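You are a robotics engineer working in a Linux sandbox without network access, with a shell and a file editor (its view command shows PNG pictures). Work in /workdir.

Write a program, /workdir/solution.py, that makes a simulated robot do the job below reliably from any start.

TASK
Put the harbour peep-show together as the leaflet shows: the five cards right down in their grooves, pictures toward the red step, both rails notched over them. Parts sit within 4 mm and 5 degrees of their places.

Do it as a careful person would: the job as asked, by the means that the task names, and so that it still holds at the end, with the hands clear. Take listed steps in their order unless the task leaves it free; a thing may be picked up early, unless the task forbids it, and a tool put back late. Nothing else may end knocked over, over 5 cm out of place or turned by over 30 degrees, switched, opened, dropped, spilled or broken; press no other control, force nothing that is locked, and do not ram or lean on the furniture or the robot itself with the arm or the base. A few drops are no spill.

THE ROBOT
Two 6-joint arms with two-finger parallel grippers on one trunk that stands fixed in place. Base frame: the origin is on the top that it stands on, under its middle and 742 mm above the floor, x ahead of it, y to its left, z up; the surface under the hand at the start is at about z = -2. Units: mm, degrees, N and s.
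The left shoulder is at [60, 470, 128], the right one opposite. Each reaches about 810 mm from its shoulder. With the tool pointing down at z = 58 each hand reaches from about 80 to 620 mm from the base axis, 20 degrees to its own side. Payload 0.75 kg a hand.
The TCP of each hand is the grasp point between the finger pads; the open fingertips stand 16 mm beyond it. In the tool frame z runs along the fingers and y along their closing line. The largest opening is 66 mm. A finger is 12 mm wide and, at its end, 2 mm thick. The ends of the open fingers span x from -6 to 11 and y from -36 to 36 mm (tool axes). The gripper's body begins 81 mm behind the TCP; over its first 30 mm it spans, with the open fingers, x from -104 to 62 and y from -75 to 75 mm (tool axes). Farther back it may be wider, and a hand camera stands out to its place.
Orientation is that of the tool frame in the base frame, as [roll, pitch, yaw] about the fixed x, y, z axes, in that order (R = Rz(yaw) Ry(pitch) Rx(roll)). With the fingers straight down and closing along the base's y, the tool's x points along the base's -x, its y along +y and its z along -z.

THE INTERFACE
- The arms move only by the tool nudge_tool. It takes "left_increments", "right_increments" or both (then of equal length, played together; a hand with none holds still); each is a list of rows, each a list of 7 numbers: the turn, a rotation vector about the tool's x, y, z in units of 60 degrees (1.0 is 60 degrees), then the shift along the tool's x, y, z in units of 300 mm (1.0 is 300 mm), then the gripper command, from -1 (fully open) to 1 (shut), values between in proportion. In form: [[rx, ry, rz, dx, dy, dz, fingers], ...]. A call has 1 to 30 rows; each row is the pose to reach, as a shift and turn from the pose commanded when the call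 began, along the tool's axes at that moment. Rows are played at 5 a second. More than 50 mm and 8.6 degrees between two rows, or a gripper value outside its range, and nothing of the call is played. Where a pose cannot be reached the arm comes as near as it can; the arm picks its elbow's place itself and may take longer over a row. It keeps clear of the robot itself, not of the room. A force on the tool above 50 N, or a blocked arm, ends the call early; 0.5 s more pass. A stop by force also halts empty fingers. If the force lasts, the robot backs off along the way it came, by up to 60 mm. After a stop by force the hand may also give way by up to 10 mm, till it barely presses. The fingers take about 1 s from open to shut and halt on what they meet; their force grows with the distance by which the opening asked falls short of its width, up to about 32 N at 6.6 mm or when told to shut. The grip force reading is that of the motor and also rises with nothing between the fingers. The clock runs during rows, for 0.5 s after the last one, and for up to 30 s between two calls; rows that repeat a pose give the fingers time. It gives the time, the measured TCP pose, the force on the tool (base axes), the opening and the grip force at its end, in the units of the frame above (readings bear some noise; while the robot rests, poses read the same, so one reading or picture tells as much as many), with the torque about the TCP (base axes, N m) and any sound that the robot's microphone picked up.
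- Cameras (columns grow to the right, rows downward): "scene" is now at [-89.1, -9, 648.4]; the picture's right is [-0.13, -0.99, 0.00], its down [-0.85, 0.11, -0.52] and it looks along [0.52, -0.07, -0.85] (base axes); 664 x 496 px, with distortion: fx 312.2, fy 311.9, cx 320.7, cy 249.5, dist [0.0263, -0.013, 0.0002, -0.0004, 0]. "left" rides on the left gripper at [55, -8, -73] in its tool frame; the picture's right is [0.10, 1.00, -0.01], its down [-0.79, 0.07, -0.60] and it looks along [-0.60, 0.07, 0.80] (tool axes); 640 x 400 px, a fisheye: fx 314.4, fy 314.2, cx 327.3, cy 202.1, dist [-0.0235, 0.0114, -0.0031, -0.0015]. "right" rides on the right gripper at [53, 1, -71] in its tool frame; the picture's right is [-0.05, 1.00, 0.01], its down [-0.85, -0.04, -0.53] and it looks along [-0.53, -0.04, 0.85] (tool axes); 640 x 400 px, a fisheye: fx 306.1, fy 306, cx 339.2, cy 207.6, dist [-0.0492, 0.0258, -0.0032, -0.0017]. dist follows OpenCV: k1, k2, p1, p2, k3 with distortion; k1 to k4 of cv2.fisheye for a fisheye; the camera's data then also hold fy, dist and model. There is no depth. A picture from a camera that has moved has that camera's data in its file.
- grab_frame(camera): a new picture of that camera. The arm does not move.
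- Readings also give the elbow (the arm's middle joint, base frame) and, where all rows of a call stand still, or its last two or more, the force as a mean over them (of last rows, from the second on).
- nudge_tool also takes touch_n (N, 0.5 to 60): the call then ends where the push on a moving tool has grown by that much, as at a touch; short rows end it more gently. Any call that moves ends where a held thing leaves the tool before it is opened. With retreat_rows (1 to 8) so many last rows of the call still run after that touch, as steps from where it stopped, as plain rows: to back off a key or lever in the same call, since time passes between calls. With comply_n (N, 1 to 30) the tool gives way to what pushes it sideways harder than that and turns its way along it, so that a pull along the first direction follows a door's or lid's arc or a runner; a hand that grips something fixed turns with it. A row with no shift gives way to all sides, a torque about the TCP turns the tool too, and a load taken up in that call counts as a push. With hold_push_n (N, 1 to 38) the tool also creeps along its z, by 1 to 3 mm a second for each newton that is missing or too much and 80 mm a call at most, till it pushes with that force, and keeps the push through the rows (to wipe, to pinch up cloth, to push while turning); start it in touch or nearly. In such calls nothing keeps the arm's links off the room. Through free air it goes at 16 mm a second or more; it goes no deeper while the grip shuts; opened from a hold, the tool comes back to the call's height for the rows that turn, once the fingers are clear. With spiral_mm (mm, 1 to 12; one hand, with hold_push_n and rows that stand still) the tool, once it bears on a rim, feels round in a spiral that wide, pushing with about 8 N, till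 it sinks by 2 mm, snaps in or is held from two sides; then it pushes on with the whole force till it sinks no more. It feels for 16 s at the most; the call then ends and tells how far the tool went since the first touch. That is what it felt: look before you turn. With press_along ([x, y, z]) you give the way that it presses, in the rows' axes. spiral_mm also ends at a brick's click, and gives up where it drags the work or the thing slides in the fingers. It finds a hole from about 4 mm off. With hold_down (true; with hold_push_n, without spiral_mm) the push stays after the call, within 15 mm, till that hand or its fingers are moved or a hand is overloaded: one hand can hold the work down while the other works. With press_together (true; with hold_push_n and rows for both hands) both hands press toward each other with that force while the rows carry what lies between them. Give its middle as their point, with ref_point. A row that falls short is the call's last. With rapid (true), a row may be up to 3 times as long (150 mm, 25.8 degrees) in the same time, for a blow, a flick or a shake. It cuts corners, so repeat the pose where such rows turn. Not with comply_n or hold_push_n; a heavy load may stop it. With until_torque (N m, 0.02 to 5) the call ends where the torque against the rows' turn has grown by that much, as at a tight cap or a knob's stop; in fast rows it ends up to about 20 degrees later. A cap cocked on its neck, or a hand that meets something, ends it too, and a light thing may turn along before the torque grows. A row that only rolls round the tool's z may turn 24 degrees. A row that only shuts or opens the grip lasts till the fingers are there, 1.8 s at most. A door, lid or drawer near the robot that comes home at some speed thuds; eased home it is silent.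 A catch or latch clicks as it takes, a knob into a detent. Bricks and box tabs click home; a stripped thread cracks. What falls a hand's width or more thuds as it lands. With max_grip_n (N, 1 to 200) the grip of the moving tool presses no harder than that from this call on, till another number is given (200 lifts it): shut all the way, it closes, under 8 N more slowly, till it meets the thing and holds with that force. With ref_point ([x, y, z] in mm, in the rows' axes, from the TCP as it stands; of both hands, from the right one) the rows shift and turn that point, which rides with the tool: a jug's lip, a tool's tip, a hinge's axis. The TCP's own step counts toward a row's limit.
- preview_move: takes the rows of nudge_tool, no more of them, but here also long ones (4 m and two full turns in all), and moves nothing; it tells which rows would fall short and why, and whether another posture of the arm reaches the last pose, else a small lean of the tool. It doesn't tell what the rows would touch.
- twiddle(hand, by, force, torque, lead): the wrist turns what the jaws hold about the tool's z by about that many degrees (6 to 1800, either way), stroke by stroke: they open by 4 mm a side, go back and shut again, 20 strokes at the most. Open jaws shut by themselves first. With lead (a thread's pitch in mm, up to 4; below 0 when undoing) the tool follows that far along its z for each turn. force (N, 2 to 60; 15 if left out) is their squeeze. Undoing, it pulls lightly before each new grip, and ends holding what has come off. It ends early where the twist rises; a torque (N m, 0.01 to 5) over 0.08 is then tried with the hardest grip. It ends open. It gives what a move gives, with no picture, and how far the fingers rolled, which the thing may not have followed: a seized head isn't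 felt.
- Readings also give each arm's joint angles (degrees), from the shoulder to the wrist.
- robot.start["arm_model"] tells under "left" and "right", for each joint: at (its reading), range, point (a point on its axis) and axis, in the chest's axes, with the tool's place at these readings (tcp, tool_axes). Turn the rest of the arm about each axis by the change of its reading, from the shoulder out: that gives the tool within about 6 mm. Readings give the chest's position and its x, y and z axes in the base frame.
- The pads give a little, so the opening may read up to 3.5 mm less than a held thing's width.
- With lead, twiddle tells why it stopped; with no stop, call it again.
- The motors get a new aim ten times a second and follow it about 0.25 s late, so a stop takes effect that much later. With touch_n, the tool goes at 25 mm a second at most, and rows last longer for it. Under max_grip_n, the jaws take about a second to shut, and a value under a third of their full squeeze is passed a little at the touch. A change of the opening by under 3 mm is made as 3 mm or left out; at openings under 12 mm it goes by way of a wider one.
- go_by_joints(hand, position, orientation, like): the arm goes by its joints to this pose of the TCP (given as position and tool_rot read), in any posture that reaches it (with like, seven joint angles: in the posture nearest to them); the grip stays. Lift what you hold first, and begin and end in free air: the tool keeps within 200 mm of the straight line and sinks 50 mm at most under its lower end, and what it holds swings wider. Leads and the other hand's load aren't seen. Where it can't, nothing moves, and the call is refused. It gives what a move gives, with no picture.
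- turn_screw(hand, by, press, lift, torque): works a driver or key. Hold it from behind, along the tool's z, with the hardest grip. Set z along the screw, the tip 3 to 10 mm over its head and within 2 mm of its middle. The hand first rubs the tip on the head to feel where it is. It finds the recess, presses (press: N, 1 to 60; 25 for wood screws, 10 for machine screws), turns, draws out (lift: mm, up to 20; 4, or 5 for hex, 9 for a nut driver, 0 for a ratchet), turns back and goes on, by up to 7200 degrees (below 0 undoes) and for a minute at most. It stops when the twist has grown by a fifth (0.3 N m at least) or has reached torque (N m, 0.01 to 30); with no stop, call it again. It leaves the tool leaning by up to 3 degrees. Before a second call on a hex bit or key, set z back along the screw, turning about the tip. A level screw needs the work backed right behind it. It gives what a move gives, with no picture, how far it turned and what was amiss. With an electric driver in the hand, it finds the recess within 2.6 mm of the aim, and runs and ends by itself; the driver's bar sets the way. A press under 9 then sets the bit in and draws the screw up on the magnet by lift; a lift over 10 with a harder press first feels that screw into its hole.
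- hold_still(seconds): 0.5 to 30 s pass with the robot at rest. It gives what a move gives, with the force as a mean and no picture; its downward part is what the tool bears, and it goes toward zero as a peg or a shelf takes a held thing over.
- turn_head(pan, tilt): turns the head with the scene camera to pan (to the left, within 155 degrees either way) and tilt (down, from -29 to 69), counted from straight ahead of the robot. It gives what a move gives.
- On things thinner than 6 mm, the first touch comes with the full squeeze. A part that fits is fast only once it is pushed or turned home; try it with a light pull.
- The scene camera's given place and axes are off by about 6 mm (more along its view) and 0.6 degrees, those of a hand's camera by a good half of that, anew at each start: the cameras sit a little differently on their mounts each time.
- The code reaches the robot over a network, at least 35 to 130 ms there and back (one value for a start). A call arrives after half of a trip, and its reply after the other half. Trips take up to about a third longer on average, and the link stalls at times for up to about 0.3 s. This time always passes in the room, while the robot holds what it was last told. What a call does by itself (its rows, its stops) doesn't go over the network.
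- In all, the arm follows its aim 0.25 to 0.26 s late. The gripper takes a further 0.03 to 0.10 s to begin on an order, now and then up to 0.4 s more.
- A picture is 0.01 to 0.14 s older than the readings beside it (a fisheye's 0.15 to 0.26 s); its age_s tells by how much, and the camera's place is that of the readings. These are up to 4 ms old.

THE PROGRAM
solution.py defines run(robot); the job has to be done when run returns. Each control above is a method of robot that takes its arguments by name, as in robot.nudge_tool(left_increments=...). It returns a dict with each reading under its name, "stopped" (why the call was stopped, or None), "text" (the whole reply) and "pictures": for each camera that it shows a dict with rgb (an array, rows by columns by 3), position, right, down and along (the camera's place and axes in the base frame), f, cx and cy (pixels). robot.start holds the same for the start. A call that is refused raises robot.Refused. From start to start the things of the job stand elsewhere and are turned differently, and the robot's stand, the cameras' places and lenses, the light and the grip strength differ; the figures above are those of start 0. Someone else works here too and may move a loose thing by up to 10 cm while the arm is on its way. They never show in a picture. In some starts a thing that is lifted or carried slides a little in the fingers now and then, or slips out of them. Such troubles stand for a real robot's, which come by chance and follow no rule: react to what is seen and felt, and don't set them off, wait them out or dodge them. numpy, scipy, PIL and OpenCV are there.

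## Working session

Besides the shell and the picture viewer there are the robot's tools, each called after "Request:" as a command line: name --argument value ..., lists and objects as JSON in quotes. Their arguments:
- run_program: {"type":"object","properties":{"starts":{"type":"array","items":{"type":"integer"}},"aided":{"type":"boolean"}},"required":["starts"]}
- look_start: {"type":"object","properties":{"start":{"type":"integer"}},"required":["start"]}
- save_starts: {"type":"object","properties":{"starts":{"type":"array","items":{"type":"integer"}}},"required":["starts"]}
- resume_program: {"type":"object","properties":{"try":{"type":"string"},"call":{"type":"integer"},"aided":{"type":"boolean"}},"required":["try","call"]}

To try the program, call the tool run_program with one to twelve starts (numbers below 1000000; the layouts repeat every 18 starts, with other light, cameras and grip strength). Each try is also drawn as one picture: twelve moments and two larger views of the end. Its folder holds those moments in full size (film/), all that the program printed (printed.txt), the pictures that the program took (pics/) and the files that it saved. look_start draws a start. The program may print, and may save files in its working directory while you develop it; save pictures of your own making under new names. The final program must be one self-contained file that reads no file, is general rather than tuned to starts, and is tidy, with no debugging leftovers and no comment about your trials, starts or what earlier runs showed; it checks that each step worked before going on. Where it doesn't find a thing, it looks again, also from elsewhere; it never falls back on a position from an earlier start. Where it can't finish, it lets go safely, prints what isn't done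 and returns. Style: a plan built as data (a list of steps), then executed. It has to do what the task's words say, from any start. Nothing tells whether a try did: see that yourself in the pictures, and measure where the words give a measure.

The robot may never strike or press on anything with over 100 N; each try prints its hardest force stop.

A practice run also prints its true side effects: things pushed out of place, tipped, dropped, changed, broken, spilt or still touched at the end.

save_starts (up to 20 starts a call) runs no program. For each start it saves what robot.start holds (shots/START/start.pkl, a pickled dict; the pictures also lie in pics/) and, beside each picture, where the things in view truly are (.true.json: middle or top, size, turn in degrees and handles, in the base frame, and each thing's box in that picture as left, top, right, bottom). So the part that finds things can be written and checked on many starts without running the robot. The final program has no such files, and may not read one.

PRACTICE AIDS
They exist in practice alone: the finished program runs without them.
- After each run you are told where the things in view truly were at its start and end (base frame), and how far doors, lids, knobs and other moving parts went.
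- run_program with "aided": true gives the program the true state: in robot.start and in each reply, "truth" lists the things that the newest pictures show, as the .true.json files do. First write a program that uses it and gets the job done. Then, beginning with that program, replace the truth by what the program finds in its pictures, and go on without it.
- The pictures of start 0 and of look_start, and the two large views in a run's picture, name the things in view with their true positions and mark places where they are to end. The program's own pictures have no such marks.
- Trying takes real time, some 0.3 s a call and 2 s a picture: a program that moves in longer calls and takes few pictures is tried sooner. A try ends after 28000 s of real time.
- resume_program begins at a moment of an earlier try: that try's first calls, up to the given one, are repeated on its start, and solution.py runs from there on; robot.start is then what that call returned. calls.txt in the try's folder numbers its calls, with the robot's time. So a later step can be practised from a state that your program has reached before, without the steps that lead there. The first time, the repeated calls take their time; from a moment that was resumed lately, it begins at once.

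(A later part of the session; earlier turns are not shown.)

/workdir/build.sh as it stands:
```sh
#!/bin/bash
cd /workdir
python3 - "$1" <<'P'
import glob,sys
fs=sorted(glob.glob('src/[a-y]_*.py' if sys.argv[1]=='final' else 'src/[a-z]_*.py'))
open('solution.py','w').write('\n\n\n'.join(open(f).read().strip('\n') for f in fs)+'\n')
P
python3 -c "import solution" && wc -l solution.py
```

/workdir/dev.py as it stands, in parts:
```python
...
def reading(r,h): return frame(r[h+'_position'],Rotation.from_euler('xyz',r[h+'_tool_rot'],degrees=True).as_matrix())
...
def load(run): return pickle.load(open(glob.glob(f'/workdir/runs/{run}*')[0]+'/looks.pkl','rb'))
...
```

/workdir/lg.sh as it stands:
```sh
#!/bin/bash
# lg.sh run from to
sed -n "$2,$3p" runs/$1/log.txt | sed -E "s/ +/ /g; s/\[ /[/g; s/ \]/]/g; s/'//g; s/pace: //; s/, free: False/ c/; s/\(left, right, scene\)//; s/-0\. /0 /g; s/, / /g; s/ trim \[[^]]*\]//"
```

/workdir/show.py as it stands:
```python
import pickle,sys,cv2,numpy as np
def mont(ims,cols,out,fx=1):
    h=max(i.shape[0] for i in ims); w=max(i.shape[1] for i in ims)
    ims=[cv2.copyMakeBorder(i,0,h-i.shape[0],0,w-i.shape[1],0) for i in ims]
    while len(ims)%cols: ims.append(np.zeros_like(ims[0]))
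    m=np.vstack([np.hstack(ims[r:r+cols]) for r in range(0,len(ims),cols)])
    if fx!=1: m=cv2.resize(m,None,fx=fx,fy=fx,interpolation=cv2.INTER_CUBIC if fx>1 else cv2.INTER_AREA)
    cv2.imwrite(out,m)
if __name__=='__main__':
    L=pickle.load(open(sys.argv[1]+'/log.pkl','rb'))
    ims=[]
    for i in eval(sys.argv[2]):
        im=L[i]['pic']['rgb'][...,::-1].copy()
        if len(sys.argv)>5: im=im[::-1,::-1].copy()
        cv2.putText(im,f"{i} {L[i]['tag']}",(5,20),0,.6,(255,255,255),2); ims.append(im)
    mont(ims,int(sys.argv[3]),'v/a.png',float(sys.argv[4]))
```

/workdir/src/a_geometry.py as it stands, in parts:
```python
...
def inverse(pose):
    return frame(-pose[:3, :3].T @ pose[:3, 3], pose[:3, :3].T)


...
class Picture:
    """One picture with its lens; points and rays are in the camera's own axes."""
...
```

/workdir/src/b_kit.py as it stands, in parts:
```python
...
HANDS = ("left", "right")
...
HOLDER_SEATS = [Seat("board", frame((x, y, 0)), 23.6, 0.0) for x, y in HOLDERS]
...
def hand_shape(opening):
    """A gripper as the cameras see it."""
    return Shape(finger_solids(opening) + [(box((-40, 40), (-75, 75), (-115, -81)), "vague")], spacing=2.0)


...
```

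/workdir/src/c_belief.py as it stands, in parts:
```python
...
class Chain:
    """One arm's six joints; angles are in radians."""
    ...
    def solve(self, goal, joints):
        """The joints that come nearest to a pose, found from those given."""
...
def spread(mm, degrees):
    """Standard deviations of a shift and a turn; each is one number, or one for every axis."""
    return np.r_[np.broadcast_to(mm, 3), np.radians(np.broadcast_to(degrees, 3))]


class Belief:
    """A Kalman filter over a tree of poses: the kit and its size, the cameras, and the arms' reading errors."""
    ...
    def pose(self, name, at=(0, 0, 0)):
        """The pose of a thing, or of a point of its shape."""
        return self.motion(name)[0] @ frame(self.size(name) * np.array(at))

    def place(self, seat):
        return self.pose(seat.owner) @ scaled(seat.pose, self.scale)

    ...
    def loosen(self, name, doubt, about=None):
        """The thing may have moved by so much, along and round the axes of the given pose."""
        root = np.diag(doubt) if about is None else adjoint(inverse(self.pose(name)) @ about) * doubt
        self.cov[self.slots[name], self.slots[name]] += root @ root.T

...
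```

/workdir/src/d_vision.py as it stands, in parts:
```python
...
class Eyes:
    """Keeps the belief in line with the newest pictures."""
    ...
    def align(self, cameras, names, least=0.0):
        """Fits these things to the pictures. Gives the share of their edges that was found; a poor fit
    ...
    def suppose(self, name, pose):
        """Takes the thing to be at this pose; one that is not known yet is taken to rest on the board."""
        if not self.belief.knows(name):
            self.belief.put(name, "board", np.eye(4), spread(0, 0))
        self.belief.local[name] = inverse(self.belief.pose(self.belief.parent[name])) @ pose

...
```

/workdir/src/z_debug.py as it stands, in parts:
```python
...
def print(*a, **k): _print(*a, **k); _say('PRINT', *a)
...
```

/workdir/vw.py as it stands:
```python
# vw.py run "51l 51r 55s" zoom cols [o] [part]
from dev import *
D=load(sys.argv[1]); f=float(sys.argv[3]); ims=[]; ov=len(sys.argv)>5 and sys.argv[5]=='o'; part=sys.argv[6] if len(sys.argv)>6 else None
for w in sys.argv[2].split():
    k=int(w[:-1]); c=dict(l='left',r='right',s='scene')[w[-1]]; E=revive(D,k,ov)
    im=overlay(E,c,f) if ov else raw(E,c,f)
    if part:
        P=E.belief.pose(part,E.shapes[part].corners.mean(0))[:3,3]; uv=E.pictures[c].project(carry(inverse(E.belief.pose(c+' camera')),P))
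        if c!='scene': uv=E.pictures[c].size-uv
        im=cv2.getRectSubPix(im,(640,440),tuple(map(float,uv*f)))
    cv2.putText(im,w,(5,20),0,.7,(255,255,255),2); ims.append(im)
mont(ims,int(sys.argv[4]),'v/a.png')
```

```bash
cd /workdir && ./build.sh >/dev/null; cat > f6.py <<'E'
from dev import *
X=pickle.load(open(sorted(glob.glob('runs/011*/x.pkl'))[-1],'rb')); ch={h:Chain(X['start'],h) for h in HANDS}; c=ch['left']; L=X['L']
B=Belief(ch); vars(B).update(X['B']); E=Eyes(B); E.shapes.update({h:hand_shape(66) for h in HANDS})
for cc,j in zip(('yellow','blue','red','purple','green'),range(5)): E.suppose(cc,B.place(HOLDER_SEATS[j]))
B.cov*=0; ref=None; f=lambda v,n=1:' '.join(f'{x:+.{n}f}' for x in v)
for d in L:
    T=reading(d['r'],'left'); jr=np.array(d['r']['left_joint angles'])[c.MOVING]; q=c.solve(T,np.radians(jr)); qc=c.solve(d['cmd'],q)
    p=Picture(d['pic']); E.pictures={'left':p}; B.loosen('left',spread(2,.6)); E.align(['left'],['board','stage']); V=B.pose('left')
    if ref is None: ref=(T,p.pose,V,jr,q,qc)
    Tc=p.pose@inverse(ref[1])@ref[0]; Tv=ref[0]@inverse(ref[2])@V
    print(d['tag'][:2],'cmd',f(np.degrees(qc-ref[5])[:3],2),'| jr',f(jr-ref[3]),'| pose',f(np.degrees(q-ref[4])[:3],2),'| cam',f(np.degrees(c.solve(Tc,q)-ref[4])[:3],2),'| vis',f(np.degrees(c.solve(Tv,q)-ref[4])[:3],2))
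print(L[0]['r']['left_tool_rot'],L[0]['pic']['right'].tolist(),L[0]['g'].keys())
E
python3 f6.py | sed 's/+0\./ ./g; s/-0\./-./g'
```

```text
ot cmd  .00  .00  .00 | jr  .0  .0  .0  .0  .0  .0 | pose  .00  .00  .00 | cam  .00  .00  .00 | vis  .00  .00  .00
ot cmd  .00 -.00  .00 | jr  .0  .0  .0  .0  .0  .0 | pose  .01 -.02  .03 | cam  .00 -.00  .00 | vis -.03 -.01  .04
ot cmd  .00 -.00  .00 | jr  .0  .0  .0  .0  .0  .0 | pose  .01 -.02  .03 | cam -.01 -.02  .04 | vis -.05 -.03  .08
ot cmd  .00 -.00  .00 | jr  .0  .0  .0  .0  .0  .0 | pose  .01 -.02  .03 | cam -.01 -.02  .04 | vis -.02 -.00  .02
ot cmd  .00 -.00  .00 | jr  .0  .0  .0  .0  .0  .0 | pose  .01 -.02  .03 | cam -.01 -.02  .04 | vis -.02 -.05  .11
ot cmd  .00 -.00  .00 | jr  .0  .0  .0  .0  .0  .0 | pose  .01 -.02  .03 | cam -.01 -.02  .04 | vis -.04 -.04  .10
ot cmd  .00 -.00  .00 | jr  .0  .0  .0  .0  .0  .0 | pose  .01 -.02  .03 | cam -.01 -.02  .04 | vis -.04 -.05  .12
ot cmd  .00 -.00  .00 | jr  .0  .0  .1  .0  .0  .0 | pose  .01 -.02  .03 | cam -.01 -.02  .04 | vis -.04 -.06  .15
st cmd  .00 -.00  .00 | jr  .0  .0  .1  .0  .0  .0 | pose  .01 -.02  .03 | cam -.01 -.02  .04 | vis -.04 -.03  .08
st cmd  .00 -.00  .00 | jr  .0  .0  .1  .0  .0  .0 | pose  .01 -.02  .03 | cam -.01 -.03  .04 | vis -.04 -.05  .13
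st cmd  .00 -.00  .00 | jr  .0  .0  .1  .0  .0  .0 | pose  .01 -.02  .03 | cam -.01 -.03  .04 | vis -.04 -.02  .06
st cmd  .00 -.00  .00 | jr  .0  .0  .1  .0  .0  .0 | pose  .01 -.02  .03 | cam -.01 -.03  .04 | vis -.04 -.04  .10
j0 cmd  .06 -.00  .00 | jr  .0 -.1  .4  .0 -.2  .0 | pose  .04 -.11  .26 | cam  .04 -.11  .28 | vis -.00 -.09  .28
j0 cmd  .12 -.00  .00 | jr  .2 -.1  .4  .0 -.2  .0 | pose  .15 -.15  .33 | cam  .16 -.14  .32 | vis  .09 -.16  .38
j0 cmd  .18 -.00  .00 | jr  .2 -.1  .4  .0 -.2  .0 | pose  .15 -.15  .33 | cam  .16 -.14  .32 | vis  .11 -.20  .45
j0 cmd  .24 -.00  .00 | jr  .3 -.1  .4  .0 -.3  .0 | pose  .31 -.25  .53 | cam  .31 -.16  .36 | vis  .29 -.25  .54
j0 cmd  .30 -.00  .00 | jr  .3 -.1  .4  .0 -.3  .0 | pose  .33 -.24  .51 | cam  .32 -.16  .36 | vis  .30 -.19  .41
j0 cmd  .36 -.00  .00 | jr  .4 -.2  .6  .0 -.5  .0 | pose  .45 -.31  .65 | cam  .45 -.31  .64 | vis  .39 -.27  .61
j0 cmd  .42 -.00  .00 | jr  .6 -.2  .6  .0 -.5  .2 | pose  .56 -.28  .58 | cam  .55 -.26  .60 | vis  .50 -.24  .55
j0 cmd  .48 -.00  .00 | jr  .6 -.2  .6  .0 -.2  .1 | pose  .55 -.36  .75 | cam  .55 -.30  .63 | vis  .52 -.40  .85
j0 cmd  .54 -.00  .00 | jr  .6 -.2  .6  .0 -.2  .1 | pose  .63 -.31  .67 | cam  .65 -.35  .75 | vis  .58 -.30  .64
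j0 cmd  .48 -.00  .00 | jr  .6 -.2  .6  .0 -.1  .1 | pose  .64 -.30  .64 | cam  .65 -.34  .72 | vis  .57 -.21  .48
j0 cmd  .42 -.00  .00 | jr  .6 -.2  .6  .0 -.1  .1 | pose  .64 -.30  .64 | cam  .65 -.34  .72 | vis  .59 -.23  .51
j0 cmd  .36 -.00  .00 | jr  .6 -.2  .6  .1 -.1  .1 | pose  .66 -.29  .60 | cam  .65 -.35  .75 | vis  .57 -.32  .71
j0 cmd  .30 -.00  .00 | jr  .6 -.2  .6  .1 -.1  .0 | pose  .65 -.38  .79 | cam  .65 -.35  .77 | vis  .60 -.20  .45
j0 cmd  .24 -.00  .00 | jr  .6 -.2  .4  .1  .0  .0 | pose  .60 -.33  .50 | cam  .58 -.23  .30 | vis  .52 -.38  .58
j0 cmd  .18 -.00  .00 | jr  .6 -.2  .4  .1  .0 -.1 | pose  .58 -.32  .49 | cam  .56 -.21  .27 | vis  .49 -.25  .34
j0 cmd  .12 -.00  .00 | jr  .4 -.2  .4  .2  .0 -.1 | pose  .44 -.37  .54 | cam  .41 -.33  .48 | vis  .41 -.40  .64
j0 cmd  .06 -.00  .00 | jr  .4 -.2  .4  .2  .0 -.1 | pose  .44 -.37  .54 | cam  .41 -.34  .48 | vis  .38 -.38  .62
j0 cmd -.00 -.00  .00 | jr  .4 -.2  .4  .2 -.2 -.1 | pose  .37 -.29  .44 | cam  .36 -.29  .40 | vis  .33 -.38  .64
j1 cmd -.00  .40  .00 | jr  .4 -.2  .1  .2  .2 -.2 | pose  .34 -.29  .17 | cam  .35 -.26  .20 | vis  .27 -.29  .22
j1 cmd -.00  .80  .00 | jr  .4 -.2  .4  .1 -.4 -.2 | pose  .36 -.31  .51 | cam  .36 -.29  .47 | vis  .30 -.23  .33
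j1 cmd -.00 +1.20  .00 | jr  .3 -.2  .5  .2 -.2 -.1 | pose  .27 -.31  .52 | cam  .27 -.28  .46 | vis  .21 -.32  .60
j1 cmd -.00 +1.60  .00 | jr  .2 -.2  .5  .4 -.3 -.2 | pose  .23 -.27  .46 | cam  .23 -.27  .47 | vis  .15 -.26  .53
j1 cmd -.00 +2.00  .01 | jr  .2 -.2  .5  .4 -.3 -.3 | pose  .25 -.32  .58 | cam  .23 -.27  .50 | vis  .17 -.25  .50
j1 cmd -.00 +1.60  .01 | jr  .2 -.2  .4  .2 -.5 -.1 | pose  .23 -.23  .36 | cam  .20 -.29  .49 | vis  .17 -.25  .44
j1 cmd -.00 +1.20  .01 | jr  .2 -.2  .5  .0 -.3  .2 | pose  .20 -.35  .61 | cam  .24 -.30  .52 | vis  .18 -.31  .52
j1 cmd -.00  .80  .01 | jr  .2 -.2  .6  .1 -.4  .2 | pose  .23 -.29  .61 | cam  .21 -.30  .62 | vis  .18 -.30  .64
j1 cmd -.00  .40  .01 | jr  .2 -.2  .6  .1 -.5  .2 | pose  .25 -.36  .76 | cam  .21 -.28  .62 | vis  .22 -.27  .60
j1 cmd -.00 -.00  .01 | jr  .2 -.2  .6  .1 -.2  .2 | pose  .23 -.37  .79 | cam  .22 -.30  .67 | vis  .18 -.22  .55
j1 cmd -.00 -.40  .01 | jr  .2 -.7  .7  .1 -.7  .1 | pose  .21 -.74  .75 | cam  .24 -.73  .75 | vis  .17 -.63  .48
j1 cmd -.00 -.80  .01 | jr  .2 -.8  .6  .1 -.1  .1 | pose  .23 -1.02  .86 | cam  .23 -.92  .67 | vis  .15 -.84  .54
j1 cmd -.00 -1.20  .01 | jr  .2 -1.4  .6  .1 -.3  .0 | pose  .23 -1.47  .57 | cam  .19 -1.50  .65 | vis  .12 -1.48  .66
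j1 cmd -.00 -1.60  .01 | jr  .2 -1.4  .1  .1  .3  .1 | pose  .23 -1.55  .25 | cam  .21 -1.53  .21 | vis  .08 -1.52  .27
j1 cmd -.00 -2.00  .01 | jr  .2 -1.8  .4  .1  .0 -.1 | pose  .21 -1.99  .47 | cam  .20 -1.90  .31 | vis  .07 -1.89  .40
j1 cmd -.00 -1.60  .01 | jr  .2 -1.9  .7  .1 -.6 -.3 | pose  .21 -2.08  .96 | cam  .20 -2.00  .85 | vis  .11 -2.06  .96
j1 cmd -.00 -1.20  .01 | jr  .2 -1.9  .7  .3 -.5 -.3 | pose  .22 -1.96  .78 | cam  .20 -1.97  .78 | vis  .08 -2.04  .93
j1 cmd -.00 -.80  .01 | jr  .2 -1.9  .7  .3 -.4 -.3 | pose  .22 -1.99  .84 | cam  .22 -1.97  .72 | vis  .06 -1.99  .87
j1 cmd -.00 -.40  .01 | jr  .2 -1.9  .8  .2 -.2 -.3 | pose  .24 -1.97  .84 | cam  .22 -2.06  .99 | vis  .08 -1.97  .87
j1 cmd -.00 -.00  .01 | jr  .2 -1.9  .8  .3 -.5 -.3 | pose  .23 -2.01  .93 | cam  .21 -1.96  .82 | vis  .06 -1.99  .92
j1 cmd -.00  .40  .01 | jr  .2 -1.9  .8  .3 -.4 -.4 | pose  .23 -2.01  .93 | cam  .22 -1.95  .80 | vis  .07 -2.02  .98
j1 cmd -.00  .80  .01 | jr  .2 -1.7  .9  .3 -.2 -.4 | pose  .20 -1.76  .90 | cam  .22 -1.77  .92 | vis  .09 -1.79  .99
j1 cmd -.00 +1.20  .01 | jr  .2 -1.5 +1.1  .2 -.4 -.2 | pose  .26 -1.53 +1.08 | cam  .22 -1.55 +1.17 | vis  .12 -1.57 +1.12
j2 cmd -.00 +1.20  .21 | jr  .2 -1.4 +1.1  .2 -.4 -.2 | pose  .29 -1.55 +1.16 | cam  .24 -1.54 +1.15 | vis  .10 -1.50 +1.08
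j2 cmd -.00 +1.20  .41 | jr  .2 -1.4 +1.6  .3 -.9 -.4 | pose  .24 -1.45 +1.50 | cam  .24 -1.48 +1.55 | vis  .16 -1.48 +1.57
j2 cmd -.00 +1.20  .61 | jr  .2 -1.2 +1.4  .3 -.2 -.4 | pose  .22 -1.36 +1.49 | cam  .20 -1.35 +1.44 | vis  .13 -1.29 +1.35
j2 cmd -.00 +1.20  .81 | jr  .2 -1.2 +1.4  .3 -.3 -.4 | pose  .24 -1.32 +1.43 | cam  .23 -1.34 +1.44 | vis  .11 -1.39 +1.59
j2 cmd -.00 +1.19 +1.01 | jr  .2 -1.2 +1.6  .4 -.5 -.4 | pose  .26 -1.26 +1.53 | cam  .22 -1.23 +1.50 | vis  .12 -1.38 +1.83
j2 cmd -.00 +1.19 +1.21 | jr  .2 -1.2 +2.0  .2 -.6 -.1 | pose  .22 -1.34 +2.06 | cam  .23 -1.29 +1.95 | vis  .13 -1.32 +2.03
j2 cmd -.00 +1.19 +1.01 | jr  .2 -1.2 +2.0  .2 -.6 -.1 | pose  .24 -1.33 +2.08 | cam  .23 -1.30 +2.02 | vis  .18 -1.35 +2.12
j2 cmd -.00 +1.19  .81 | jr  .2 -1.2 +2.1  .2 -.4 -.1 | pose  .24 -1.36 +2.15 | cam  .22 -1.33 +2.11 | vis  .13 -1.31 +2.08
j2 cmd -.00 +1.19  .61 | jr  .2 -1.2 +1.5  .4 -.1 -.2 | pose  .25 -1.39 +1.60 | cam  .24 -1.30 +1.46 | vis  .14 -1.34 +1.58
j2 cmd -.00 +1.19  .41 | jr  .2 -1.2 +1.5  .4 -.1 -.2 | pose  .25 -1.39 +1.60 | cam  .24 -1.30 +1.46 | vis  .14 -1.40 +1.69
j2 cmd -.00 +1.19  .21 | jr  .2 -1.2 +1.5  .4 -.2 -.3 | pose  .24 -1.34 +1.45 | cam  .23 -1.37 +1.55 | vis  .14 -1.35 +1.52
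j2 cmd -.00 +1.19  .01 | jr  .2 -1.1  .6  .3  .1 -.3 | pose  .23 -1.31  .68 | cam  .21 -1.23  .58 | vis  .09 -1.24  .63
j2 cmd -.00 +1.19 -.19 | jr  .2 -1.1  .5  .3 -.4 -.3 | pose  .21 -1.27  .64 | cam  .23 -1.21  .53 | vis  .12 -1.32  .77
j2 cmd -.00 +1.19 -.39 | jr  .2 -1.2  .5  .3 -.3 -.3 | pose  .20 -1.28  .63 | cam  .21 -1.28  .63 | vis  .11 -1.29  .68
[-177.5, 31.4, 90.1] [0.9922, 0.0893, -.0875] dict_keys(['stopped', 'text', 'taken'])
```

```bash
cd /workdir && ./lg.sh 010_start3 170 225 | grep -v "LOOK" | awk '/ al /{if(p)next; p=1; print; next}{p=0; print}'; grep -h " grip .* 0 ->" runs/010*/log.txt runs/009*/log.txt | awk '{printf "%s/%s ", $5,$6}'; echo; n=$(grep -n "fingers missed" runs/010_start6/log.txt | cut -d: -f1); ./lg.sh 010_start6 $((n-7)) $n
```

```text
 al green 0.77 [-0.1 0.4 0.2 0.1 0.1 0.1]
 miss green [[1.1 1.1 37.2] [1.2 1.1 37.6]]
 mv t152 l [331. -84. 162.] err [0.6 0 -0.5] [-0.1 -0.1 0.1] F [7.3 -11.2 2.3] o 2.4 {8}
 al green 0.79 [0. -0.5 -0.2 -0.3 0 -0.]
 miss green [[0.9 -0.5 36.0] [0.7 -0.5 35.3]]
 mv t155 l [331. -84. 158.] err [-0.1 0.8 -3.] [0 0 0.1] F [-1.3 1.5 -0.8] o 2.4 {8 c}
 mv t156 l [331. -84. 155.] err [-1.1 0.8 0.8] [0.2 0.1 -0.1] F [-5.1 8.3 -2.5] o 2.4 {8 c}
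 mv t157 l [331. -84. 152.] err [-0.5 0.1 0.9] [-0.1 -0.1 -0.1] F [1.0 -2.1 2.3] o 2.4 {8 c}
 al green 0.71 [0.1 -0.2 -0.4 -0.4 -0.1 0.1]
 miss green [[-0.1 -0.6 26.5] [-0.1 -0.6 25.5]]
 mv t160 l [331. -84. 149.] err [-0.5 0.3 3.7] [-0.4 -0.1 -0.1] F [0.3 0.4 1.4] o 2.4 {8 c}
 al green 0.70 [0. 0.2 0.1 0.2 0 -0.]
 miss green [[-0.2 -0.2 26.3] [-0.1 -0.2 25.8]]
 mv t163 l [332. -84. 149.] err [-1.2 0.7 3.9] [-0.2 -0.3 0.] F [-4.2 6.4 -0.4] o 2.4 {8 c}
 al green 0.71 [-0.3 0.8 0.5 0.4 0.2 -0.]
 miss green [[0.6 1.1 26.3] [0.6 1.1 26.8]]
 mv t166 l [329. -84. 149.] err [0.6 0.4 -0.7] [0.1 -0.1 0.] F [6.5 -9.2 1.7] o 2.4 {8 c}
 mv t167 l [329. -84. 145.] err [0.6 0.2 -0.8] [0 -0.1 0.2] F [3.6 -3.7 -1.1] o 2.4 {8 c}
 mv t168 l [329. -84. 141.] err [0.2 0.2 -0.3] [-0.1 -0.1 0.3] F [2.9 -2.1 2.7] o 2.4 {8 c}
 mv t169 l [329. -84. 137.] err [0.2 0.5 -0.3] [-0.1 -0.2 0.1] F [1.9 -3.5 2.4] o 2.4 {8 c}
 mv t171 l [329. -84. 133.] err [0.2 0.4 1.3] [-0.1 -0.3 0.1] F [1.8 -2.4 3.1] o 2.4 {8 c}
 mv t172 l [329. -84. 129.] err [0.2 0.7 3.1] [-0.2 -0.3 -0.1] F [0.6 -1.6 2.9] o 2.4 {8 c}
 mv t174 l [329. -84. 125.] err [0.7 0.6 3.5] [-0.3 -0.4 -0.1] F [0.8 -1.2 2.8] o 2.4 {8 c}
 al green 0.86 [-0.1 -0.2 -0.3 -0.1 0. 0.1]
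 miss green [[0.1 0.2 2.6] [0.1 0.2 1.8]]
 mv t176 l [331. -83. 125.] err [-0.7 -0.6 3.1] [-0.4 -0.4 0.] F [-2.4 2.3 -0.6] o 2.4 {8 c}
 al green 0.82 [0.2 -0.8 -0.3 -0.5 -0.1 -0.]
 miss green [[0.1 -0.5 2.7] [0.3 -0.5 0.8]]
 mv t180 l [331. -86. 126.] err [-0.3 1.4 3.1] [-0.2 -0.5 0.1] F [-4.9 9.5 -2.7] o 2.4 {8 c}
 al green 0.82 [-0.2 0. -0.1 0. 0.1 0.]
 miss green [[0.4 -0.5 2.3] [0.4 -0.5 1.9]]
PRINT Could not put card 2 into its groove: the green does not go right down.
2.2/33.4 2.2/33.2 2.1/33.2 2.2/32.5 2.4/32.9 10.2/33.0 10.3/32.5 2.6/33.2 2.3/33.0 2.0/33.2 2.3/32.9 2.3/33.5 10.4/33.2 24.1/32.8 10.1/33.4 2.4/26.9 2.4/26.4 2.4/27.0 2.4/27.3 2.4/27.0 10.5/27.0 10.5/27.0 2.6/28.6 2.2/28.4 2.2/29.3 0.6/29.2 2.2/29.0 2.6/29.1 10.2/28.9 24.0/29.3 10.2/29.1 2.6/32.1 2.2/31.2 2.2/32.2 2.2/32.0 2.6/32.0 10.9/32.1 10.9/32.0 
 al blue 0.98 [-0.5 0.1 -0.3 0 0. 0.]
 mv t188 r [354. -237. 134.] err [-0.7 0.4 -2.] [-0.3 0.3 0.2] F [0.3 0.9 2.8] o 33.0 
 LOOK 38 (right scene) | r:r 0.97 0.0 | r:s 0.89 0.9 | s:s 0.83 0.1
 al blue 0.96 [0.3 0.1 0.2 0. -0.1 -0.1]
 mv t190 r [354. -236. 105.] err [-0.5 0.1 -1.3] [0.1 0.2 -0.1] F [-0.9 0.1 2.2] o 33.0 {15 c}
 grip right 0 -> 0.6 29.2 [0.4 -0.5 0.3 -0.1 0 0.2]
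 grip right 33 -> 32.6 0.0 [0.6 -0.3 -0.2 0.2 0.1 -0.1]
PRINT Could not put card 4 into its groove: the fingers missed the blue.
```

```bash
cd /workdir && grep -n "LOOK\|PRINT" runs/010_start3/log.txt | sed -n 28,46p | cut -c1-16 | tr '\n' ' '; python3 vw.py 010_start3 "25r 25l 33r 34r 36r 36l" 2.2 3 n green; python3 -c "
import cv2; im=cv2.imread('v/a.png'); cv2.imwrite('v/a.png',cv2.resize(im,None,fx=.8,fy=.8,interpolation=cv2.INTER_AREA))"
```

```text
146:PRINT Could  151: LOOK 26 ('l 156: LOOK 27 ('l 160: LOOK 28 ('l 164: LOOK 29 ('l 170: LOOK 30 ('l 176: LOOK 31 ('l 184: LOOK 32 ('l 190: LOOK 33 ('l 196: LOOK 34 ('l 208: LOOK 35 ('l 214: LOOK 36 ('l 220: LOOK 37 ('l 225:PRINT Could  230: LOOK 38 ('l 235: LOOK 39 ('l 239: LOOK 40 ('l 245: LOOK 41 ('l 251: LOOK 42 ('l 
```

View /workdir/v/a.png

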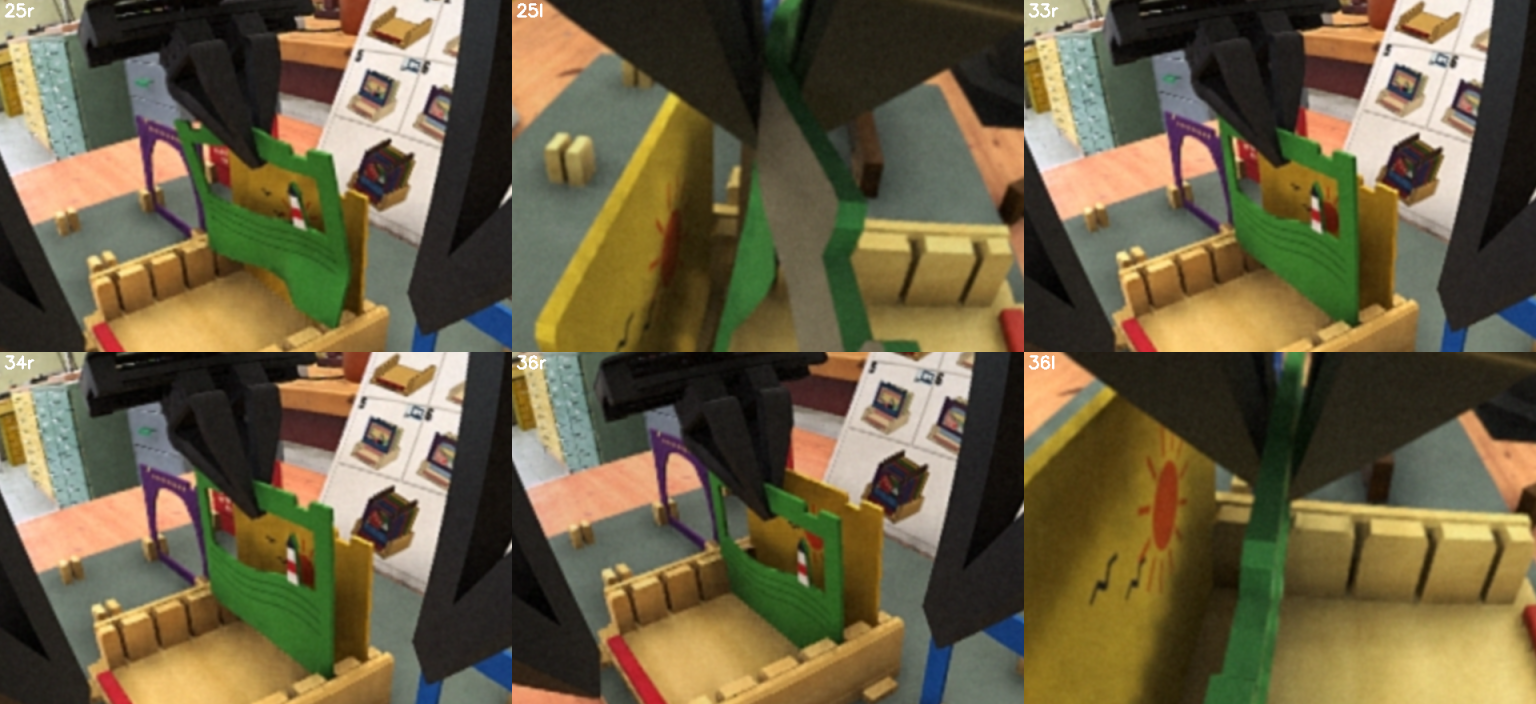

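```bash
cd /workdir && wc -l src/*.py && cat src/a_geometry.py src/b_kit.py
```

```text
  212 src/a_geometry.py
  107 src/b_kit.py
  184 src/c_belief.py
  278 src/d_vision.py
  135 src/e_rig.py
  132 src/f_scout.py
  101 src/g_grips.py
  226 src/h_job.py
   40 src/i_plan.py
   81 src/z_debug.py
 1496 total
"""Puts the harbour peep-show together: five cards into the stage's grooves, then two rails over them.

The parts are known by their shapes. Their edges are matched to the cameras' pictures, which tells where
they are and how far the arms' readings are off. The steps are listed in PLAN, at the end of the file.
"""
import copy
from collections import namedtuple
from functools import lru_cache
from itertools import combinations, product

import cv2
import numpy as np
from scipy.optimize import linear_sum_assignment
from scipy.spatial import ConvexHull
from scipy.spatial.transform import Rotation


# ---------------------------------------------------------------- poses

def frame(shift=(0, 0, 0), rotation=None):
    """A pose as a 4 x 4 matrix."""
    pose = np.eye(4)
    pose[:3, 3] = shift
    if rotation is not None:
        pose[:3, :3] = rotation
    return pose


def rotation_of(vector):
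    return cv2.Rodrigues(np.asarray(vector, float))[0]


def vector_of(pose):
    return Rotation.from_matrix(pose[:3, :3]).as_rotvec()


def turn(axis, degrees):
    return frame(rotation=rotation_of(np.eye(3)["xyz".index(axis)] * np.radians(degrees)))


def raised(pose, height):
    return frame((0, 0, height)) @ pose


def scaled(pose, size):
    return frame(size * pose[:3, 3], pose[:3, :3])


def inverse(pose):
    return frame(-pose[:3, :3].T @ pose[:3, 3], pose[:3, :3].T)


def carry(pose, points):
    return np.asarray(points, float) @ pose[:3, :3].T + pose[:3, 3]


def between(a, b, share):
    turned = rotation_of(share * vector_of(inverse(a) @ b))
    return frame(a[:3, 3] + share * (b[:3, 3] - a[:3, 3]), a[:3, :3] @ turned)


def apart(a, b):
    """Millimetres and degrees between two poses."""
    step = inverse(a) @ b
    return np.linalg.norm(step[:3, 3]), np.degrees(np.linalg.norm(vector_of(step)))


def adjoint(pose):
    """Takes a small shift and turn in the pose's own axes to the axes that it is given in."""
    rotation = pose[:3, :3]
    return np.block([[rotation, np.cross(pose[:3, 3], rotation.T).T], [np.zeros((3, 3)), rotation]])


def unit(vectors):
    return vectors / (np.linalg.norm(vectors, axis=-1, keepdims=True) + 1e-9)


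# ---------------------------------------------------------------- solids

def box(x, y, z):
    return [(a, b, c) for a in x for b in y for c in z]


def bevelled(x, y, z, dx=0.0, dy=0.0, dz=3.0):
    """A box whose end at z[1] is narrowed by chamfers."""
    shoulder = z[1] - np.copysign(dz, z[1] - z[0])
    x, y = sorted(x), sorted(y)
    return box(x, y, (z[0], shoulder)) + box((x[0] + dx, x[1] - dx), (y[0] + dy, y[1] - dy), z[1:])


class Shape:
    """Convex solids, each with a material, and points spread along their edges."""

    def __init__(self, solids, spacing=3.0, back=None):
        self.back = back
        self.materials = np.array([MATERIALS.index(material) for _, material in solids])
        self.corners = np.vstack([corners for corners, _ in solids])
        self.middle = (self.corners.min(0) + self.corners.max(0)) / 2
        self.centres = np.array([np.mean(corners, 0) for corners, _ in solids])
        self.radii = np.array([np.linalg.norm(c - np.mean(c, 0), axis=1).max() for c, _ in solids])
        self.planes, points, tangents, owners = [], [], [], []
        for (corners, _), material in zip(solids, self.materials):
            corners = np.unique(np.array(corners, float), axis=0)
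            planes = np.unique(ConvexHull(corners).equations.round(6), axis=0)
            self.planes.append(planes)
            on = (abs(corners @ planes[:, :3].T + planes[:, 3]) < 1e-2).astype(int)
            for i, j in zip(*np.nonzero(np.triu(on @ on.T >= 2, 1))):
                edge = corners[j] - corners[i]
                count = int(np.clip(np.linalg.norm(edge) // spacing, 1, 50))
                points.append(corners[i] + edge * (np.arange(count)[:, None] + 0.5) / count)
                tangents.append(np.tile(unit(edge), (count, 1)))
                owners.append(np.full(count, material))
        real = np.hstack(owners) != MATERIALS.index("vague")
        self.edges = np.repeat(np.arange(len(points)), [len(p) for p in points])[real]
        self.points, self.tangents = np.vstack(points)[real], np.vstack(tangents)[real]
        scatter = np.random.default_rng(0).uniform(self.corners.min(0), self.corners.max(0), (800, 3))
        self.filling = scatter[self.distance(scatter) < 0]

    def distance(self, points):
        """Roughly how far the points lie outside."""
        return np.min([(points @ planes[:, :3].T + planes[:, 3]).max(-1) for planes in self.planes], 0)

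    def cast(self, eye, rays):
        """Distance, material and normal of what each ray meets first."""
        depth = np.full(len(rays), np.inf)
        material = np.zeros(len(rays), int)
        normal = np.zeros((len(rays), 3))
        sights = self.centres - eye
        passes = (sights @ rays.T) ** 2 > ((sights ** 2).sum(1) - self.radii ** 2)[:, None]
        for index in np.nonzero(passes.any(1))[0]:
            planes, near = self.planes[index], np.nonzero(passes[index])[0]
            slope = planes[:, :3] @ rays[near].T + 1e-12
            reach = -(planes[:, :3] @ eye + planes[:, 3])[:, None] / slope
            entries = np.where(slope < 0, reach, -np.inf)
            entry, leave = entries.max(0), np.where(slope > 0, reach, np.inf).min(0)
            hit = (entry < leave) & (entry > 0) & (entry < depth[near])
            depth[near[hit]], material[near[hit]] = entry[hit], self.materials[index]
            normal[near[hit]] = planes[entries[:, hit].argmax(0), :3]
        if self.back:
            material[(normal[:, 0] > 0.9) & (material != MATERIALS.index("vague"))] = MATERIALS.index(self.back)
        return depth, material, normal


# ---------------------------------------------------------------- pictures

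def tone(rgb):
    """Logarithmic colour: brightness, then two measures of hue."""
    mix = np.float32([[0.4, 0.71, 0.41], [0.55, -0.71, 0.41], [0.25, 0, -0.82]])
    return np.log(np.asarray(rgb, np.float32) + 22) @ mix


def alike(tones, rgb):
    return np.exp(-(((tones - tone(rgb)) / (0.6, 0.22, 0.3)) ** 2).sum(-1))


class Picture:
    """One picture with its lens; points and rays are in the camera's own axes."""

    def __init__(self, data):
        self.rgb = cv2.GaussianBlur(np.asarray(data["rgb"], np.float32), (0, 0), 0.6)
        axes = np.array([data["right"], data["down"], data["along"]]).T
        self.pose = frame(data["position"], Rotation.from_matrix(axes).as_matrix())
        self.focal = np.array([data["f"], data.get("fy", data["f"])])
        self.centre = np.array([data["cx"], data["cy"]])
        self.dist = np.r_[data.get("dist", ()), np.zeros(5)]
        self.fisheye = data.get("model") == "fisheye"
        self.size = np.array(self.rgb.shape[1::-1])
        self.sharp = tone(self.rgb)
        self.soft = tone(cv2.GaussianBlur(self.rgb, (0, 0), 1.8))
        smooth = cv2.GaussianBlur(self.rgb, (0, 0), 1.0)
        high, low = smooth.max(2), smooth.min(2)
        black = ((high < 62) & (high - low < 0.22 * high + 3)).astype(np.uint8)
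        self.black = cv2.morphologyEx(black, cv2.MORPH_OPEN, np.ones((5, 5))).astype(np.float32)

    def project(self, points):
        x, y, z = np.moveaxis(points, -1, 0)
        k = self.dist
        if self.fisheye:
            radius = np.hypot(x, y) + 1e-9
            angle = np.minimum(np.arctan2(radius, z), 1.5)
            gain = angle * np.polyval([k[3], k[2], k[1], k[0], 1], angle ** 2) / radius
            u, v = x * gain, y * gain
        else:
            z = np.maximum(z, 0.55 * np.hypot(x, y) + 1e-9)
            x, y = x / z, y / z
            r2 = x * x + y * y
            gain = np.polyval([k[4], k[1], k[0], 1], r2)
            u = x * gain + 2 * k[2] * x * y + k[3] * (r2 + 2 * x * x)
            v = y * gain + k[2] * (r2 + 2 * y * y) + 2 * k[3] * x * y
        return np.stack([u, v], -1) * self.focal + self.centre

    def rays(self, pixels):
        aim = (np.asarray(pixels, float) - self.centre) / self.focal
        flat = aim.copy()
        for _ in range(6):
            radius = np.linalg.norm(flat, axis=-1, keepdims=True) + 1e-9
            angle = radius if self.fisheye else np.arctan(radius)
            rays = np.concatenate([flat * np.sin(angle) / radius, np.cos(angle)], -1)
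            flat += aim - (self.project(rays) - self.centre) / self.focal
        return rays

    def shows(self, pixels, margin=3):
        inside = ((pixels > margin) & (pixels < self.size - 1 - margin)).all(-1)
        return inside & (np.linalg.norm((pixels - self.centre) / self.focal, axis=-1) < (0.98 if self.fisheye else 1.5))


def read(image, pixels):
    """The image's values at any array of pixel positions."""
    flat = np.asarray(pixels, np.float32).reshape(-1, 2)
    grid = np.resize(flat, (len(flat) // 1024 + 1, 1024, 2))
    values = cv2.remap(image, grid, None, cv2.INTER_LINEAR, borderMode=cv2.BORDER_REPLICATE)
    return values.reshape(-1, *image.shape[2:])[:len(flat)].reshape(*np.shape(pixels)[:-1], *image.shape[2:])
# ---------------------------------------------------------------- the kit
# Proportions of the kit; its true size is measured. Stage and board: x away from the red step, z up
# from the board's top. Cards and rails: x through the part, y along it, z up from its lower edge.

COLOURS = {
    "unknown": (0, 0, 0), "vague": (0, 0, 0), "robot": (52, 50, 44), "wood": (228, 194, 105),
    "groove": (85, 62, 28), "step": (195, 48, 38), "felt": (97, 107, 92), "ply": (200, 150, 85),
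    "rail": (76, 49, 27), "card back": (185, 160, 125), "yellow": (230, 195, 50), "green": (66, 135, 54),
    "red": (205, 54, 36), "blue": (48, 96, 175), "purple": (112, 56, 115)}
MATERIALS = list(COLOURS)
PALETTE = np.array(list(COLOURS.values()), float)
TONE_RANGES = {"rail": ((4.1, 0.07, 0.2), (5.42, 0.45, 0.92)), "wood": ((6.15, -0.15, 0.15), (7.0, 0.2, 0.8)),
               "step": ((4.9, 0.38, 0.1), (6.2, 1.3, 1.6))}

HANDS = ("left", "right")
CAMERAS = (*HANDS, "scene")
SIDE, OTHER = {"left": 1, "right": -1}, {"left": "right", "right": "left"}
CARDS = ("blue", "green", "purple", "red", "yellow")
RAILS = ("first rail", "second rail")

BOARD_X, BOARD_Y, BOARD_DEPTH = (-98.7, 221.3), (-340.2, 341.2), 14.0
HOLDERS = ((161.4, -215.1), (51.2, -205.5), (161.6, 226.8), (61.2, 201.3), (-39.3, 216.4))
PITCH = 28.0
GROOVES = 6.0 + PITCH * np.arange(2, -3, -1)
FLOOR, WALL_TOP = 11.9, 46.6
CARD_TOP, CARD_BAR, NOTCH_FLOOR, NOTCH_Y = 112.0, 96.0, 106.0, 52.1
RAIL_TOP, RAIL_TEETH = 26.8, 9.6
SCENERY = {"blue": (20, 72), "green": (42, 85), "purple": (8, CARD_BAR), "red": (18, 70)}

# The leaflet: the plane behind the board in which it is sought, its height and width, and where the five
# pictures that each add a card are, to the left of its middle and above it.
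EASEL = frame((305, 0, 118)) @ turn("y", 28)
SHEET, PANEL = (300, 420), (60, 60)
PANELS = ((50, 68), (-50, 68), (-150, 68), (150, -20), (50, -20))

# Where a part goes on its owner, how far it sinks in there, and how much farther the hand may aim to press it home.
Seat = namedtuple("Seat", "owner pose depth press")
GROOVE_SEATS = [Seat("stage", frame((x, 0, FLOOR)), WALL_TOP - FLOOR, 1.0) for x in GROOVES]
HOLDER_SEATS = [Seat("board", frame((x, y, 0)), 23.6, 0.0) for x, y in HOLDERS]
RAIL_SEATS = {side: Seat("stage", frame((GROOVES[2], sign * NOTCH_Y, FLOOR + NOTCH_FLOOR - RAIL_TEETH)) @ turn("z", 90),
                         CARD_TOP - NOTCH_FLOOR + RAIL_TEETH, 3.0) for side, sign in SIDE.items()}


def stage_shape():
    solids = [(box((-80.3, 80), (-85.4, 85.4), (0, FLOOR)), "wood"),
              (box((-78.7, -68), (-60, 60), (FLOOR, 18.2)), "step")]
    cuts = np.sort(np.r_[GROOVES - 1.9, GROOVES + 1.9, GROOVES[2] - 72.2, GROOVES[2] + 72.2])
    for side in (-1, 1):
        teeth = (side * 66, side * 76)
        solids.append((bevelled(cuts[[0, -1]], (side * 76, side * 85.4), (FLOOR, WALL_TOP), dy=2.1, dz=2.7), "wood"))
        solids += [(bevelled(x, teeth, (FLOOR, WALL_TOP), dx=2.1, dz=3.7), "wood") for x in cuts.reshape(-1, 2)]
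        solids += [(box(x, (side * 66.2, side * 76), (14, 43)), "groove") for x in cuts[1:-1].reshape(-1, 2)]
    return Shape(solids)


def board_shape():
    solids = [(box(BOARD_X, BOARD_Y, (-1, 0)), "felt"), (box(BOARD_X, BOARD_Y, (-BOARD_DEPTH, -1)), "ply")]
    for a in (-1, 1):
        for b in (-1, 1):
            solids.append((box((a * 81.6, a * 91), (b * 49.4, b * 73), (0, 6.3)), "wood"))
            solids.append((box((a * 44.5, a * 68.1), (b * 86.6, b * 96), (0, 6.3)), "wood"))
            solids += [(bevelled((x + a * 2.2, x + a * 12), (y + b * 59.2, y + b * 77.4), (0, 23.6), dx=0.8, dz=2.1),
                        "wood") for x, y in HOLDERS]
    return Shape(solids)


def card_shape(colour):
    thick, wide = (-1.6, 1.6), (-75.1, 75.1)
    sill, scenery = SCENERY.get(colour, (CARD_BAR, CARD_BAR))
    solids = [(box(thick, wide, (0, sill)), colour), (box(thick, wide, (CARD_BAR, NOTCH_FLOOR)), colour),
              (box(thick, (-45.4, 45.4), (NOTCH_FLOOR, CARD_TOP)), colour)]
    solids += [(box(thick, (side * 58.9, side * 75.1), (NOTCH_FLOOR, CARD_TOP)), colour) for side in (-1, 1)]
    if scenery > sill:
        solids += [(box(thick, (side * 62.3, side * 75.1), (sill, CARD_BAR)), colour) for side in (-1, 1)]
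        solids.append((box((-1.5, 1.5), (-62.3, 62.3), (sill, scenery)), "vague"))
    return Shape(solids, back="card back")


def rail_shape():
    notches = GROOVES - GROOVES[2]
    cuts = np.sort(np.r_[notches - 2, notches + 2, -70, 70])
    teeth = [(bevelled((-6, 6), y, (RAIL_TEETH, 0), dy=2.2, dz=4.5), "rail") for y in cuts.reshape(-1, 2)]
    return Shape(teeth + [(box((-6, 6), (-70, 70), (RAIL_TEETH, RAIL_TOP)), "rail")], spacing=2.0)


def finger_solids(opening):
    """The ends and the roots of the fingers, in tool axes and true size."""
    end = np.array(box((-0.6, 9.3), (-0.3, 1.2), (16,)) + box((-14.2, 18), (3.2, 17.4), (-25,)))
    root = np.array(box((-16, 22), (1, 26), (-22,)) + box((-30, 30), (0, 42), (-81,)))
    return [((corners + (0, opening / 2, 0)) * (1, side, 1), material)
            for side in (-1, 1) for corners, material in ((end, "robot"), (root, "vague"))]


def hand_shape(opening):
    """A gripper as the cameras see it."""
    return Shape(finger_solids(opening) + [(box((-40, 40), (-75, 75), (-115, -81)), "vague")], spacing=2.0)


@lru_cache(maxsize=None)
def hand_bulk(opening):
    """The room that a gripper and its camera take up."""
    body = [box((-104, 62), (-75, 75), (-200, -81)), box((35, 75), (-25, 25), (-100, -62))]
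    return Shape([(corners, "robot") for corners in body + [c for c, _ in finger_solids(opening)]], spacing=8.0)


SHAPES = {"board": board_shape(), "stage": stage_shape(), **{card: card_shape(card) for card in CARDS},
          **dict.fromkeys(RAILS, rail_shape())}
```

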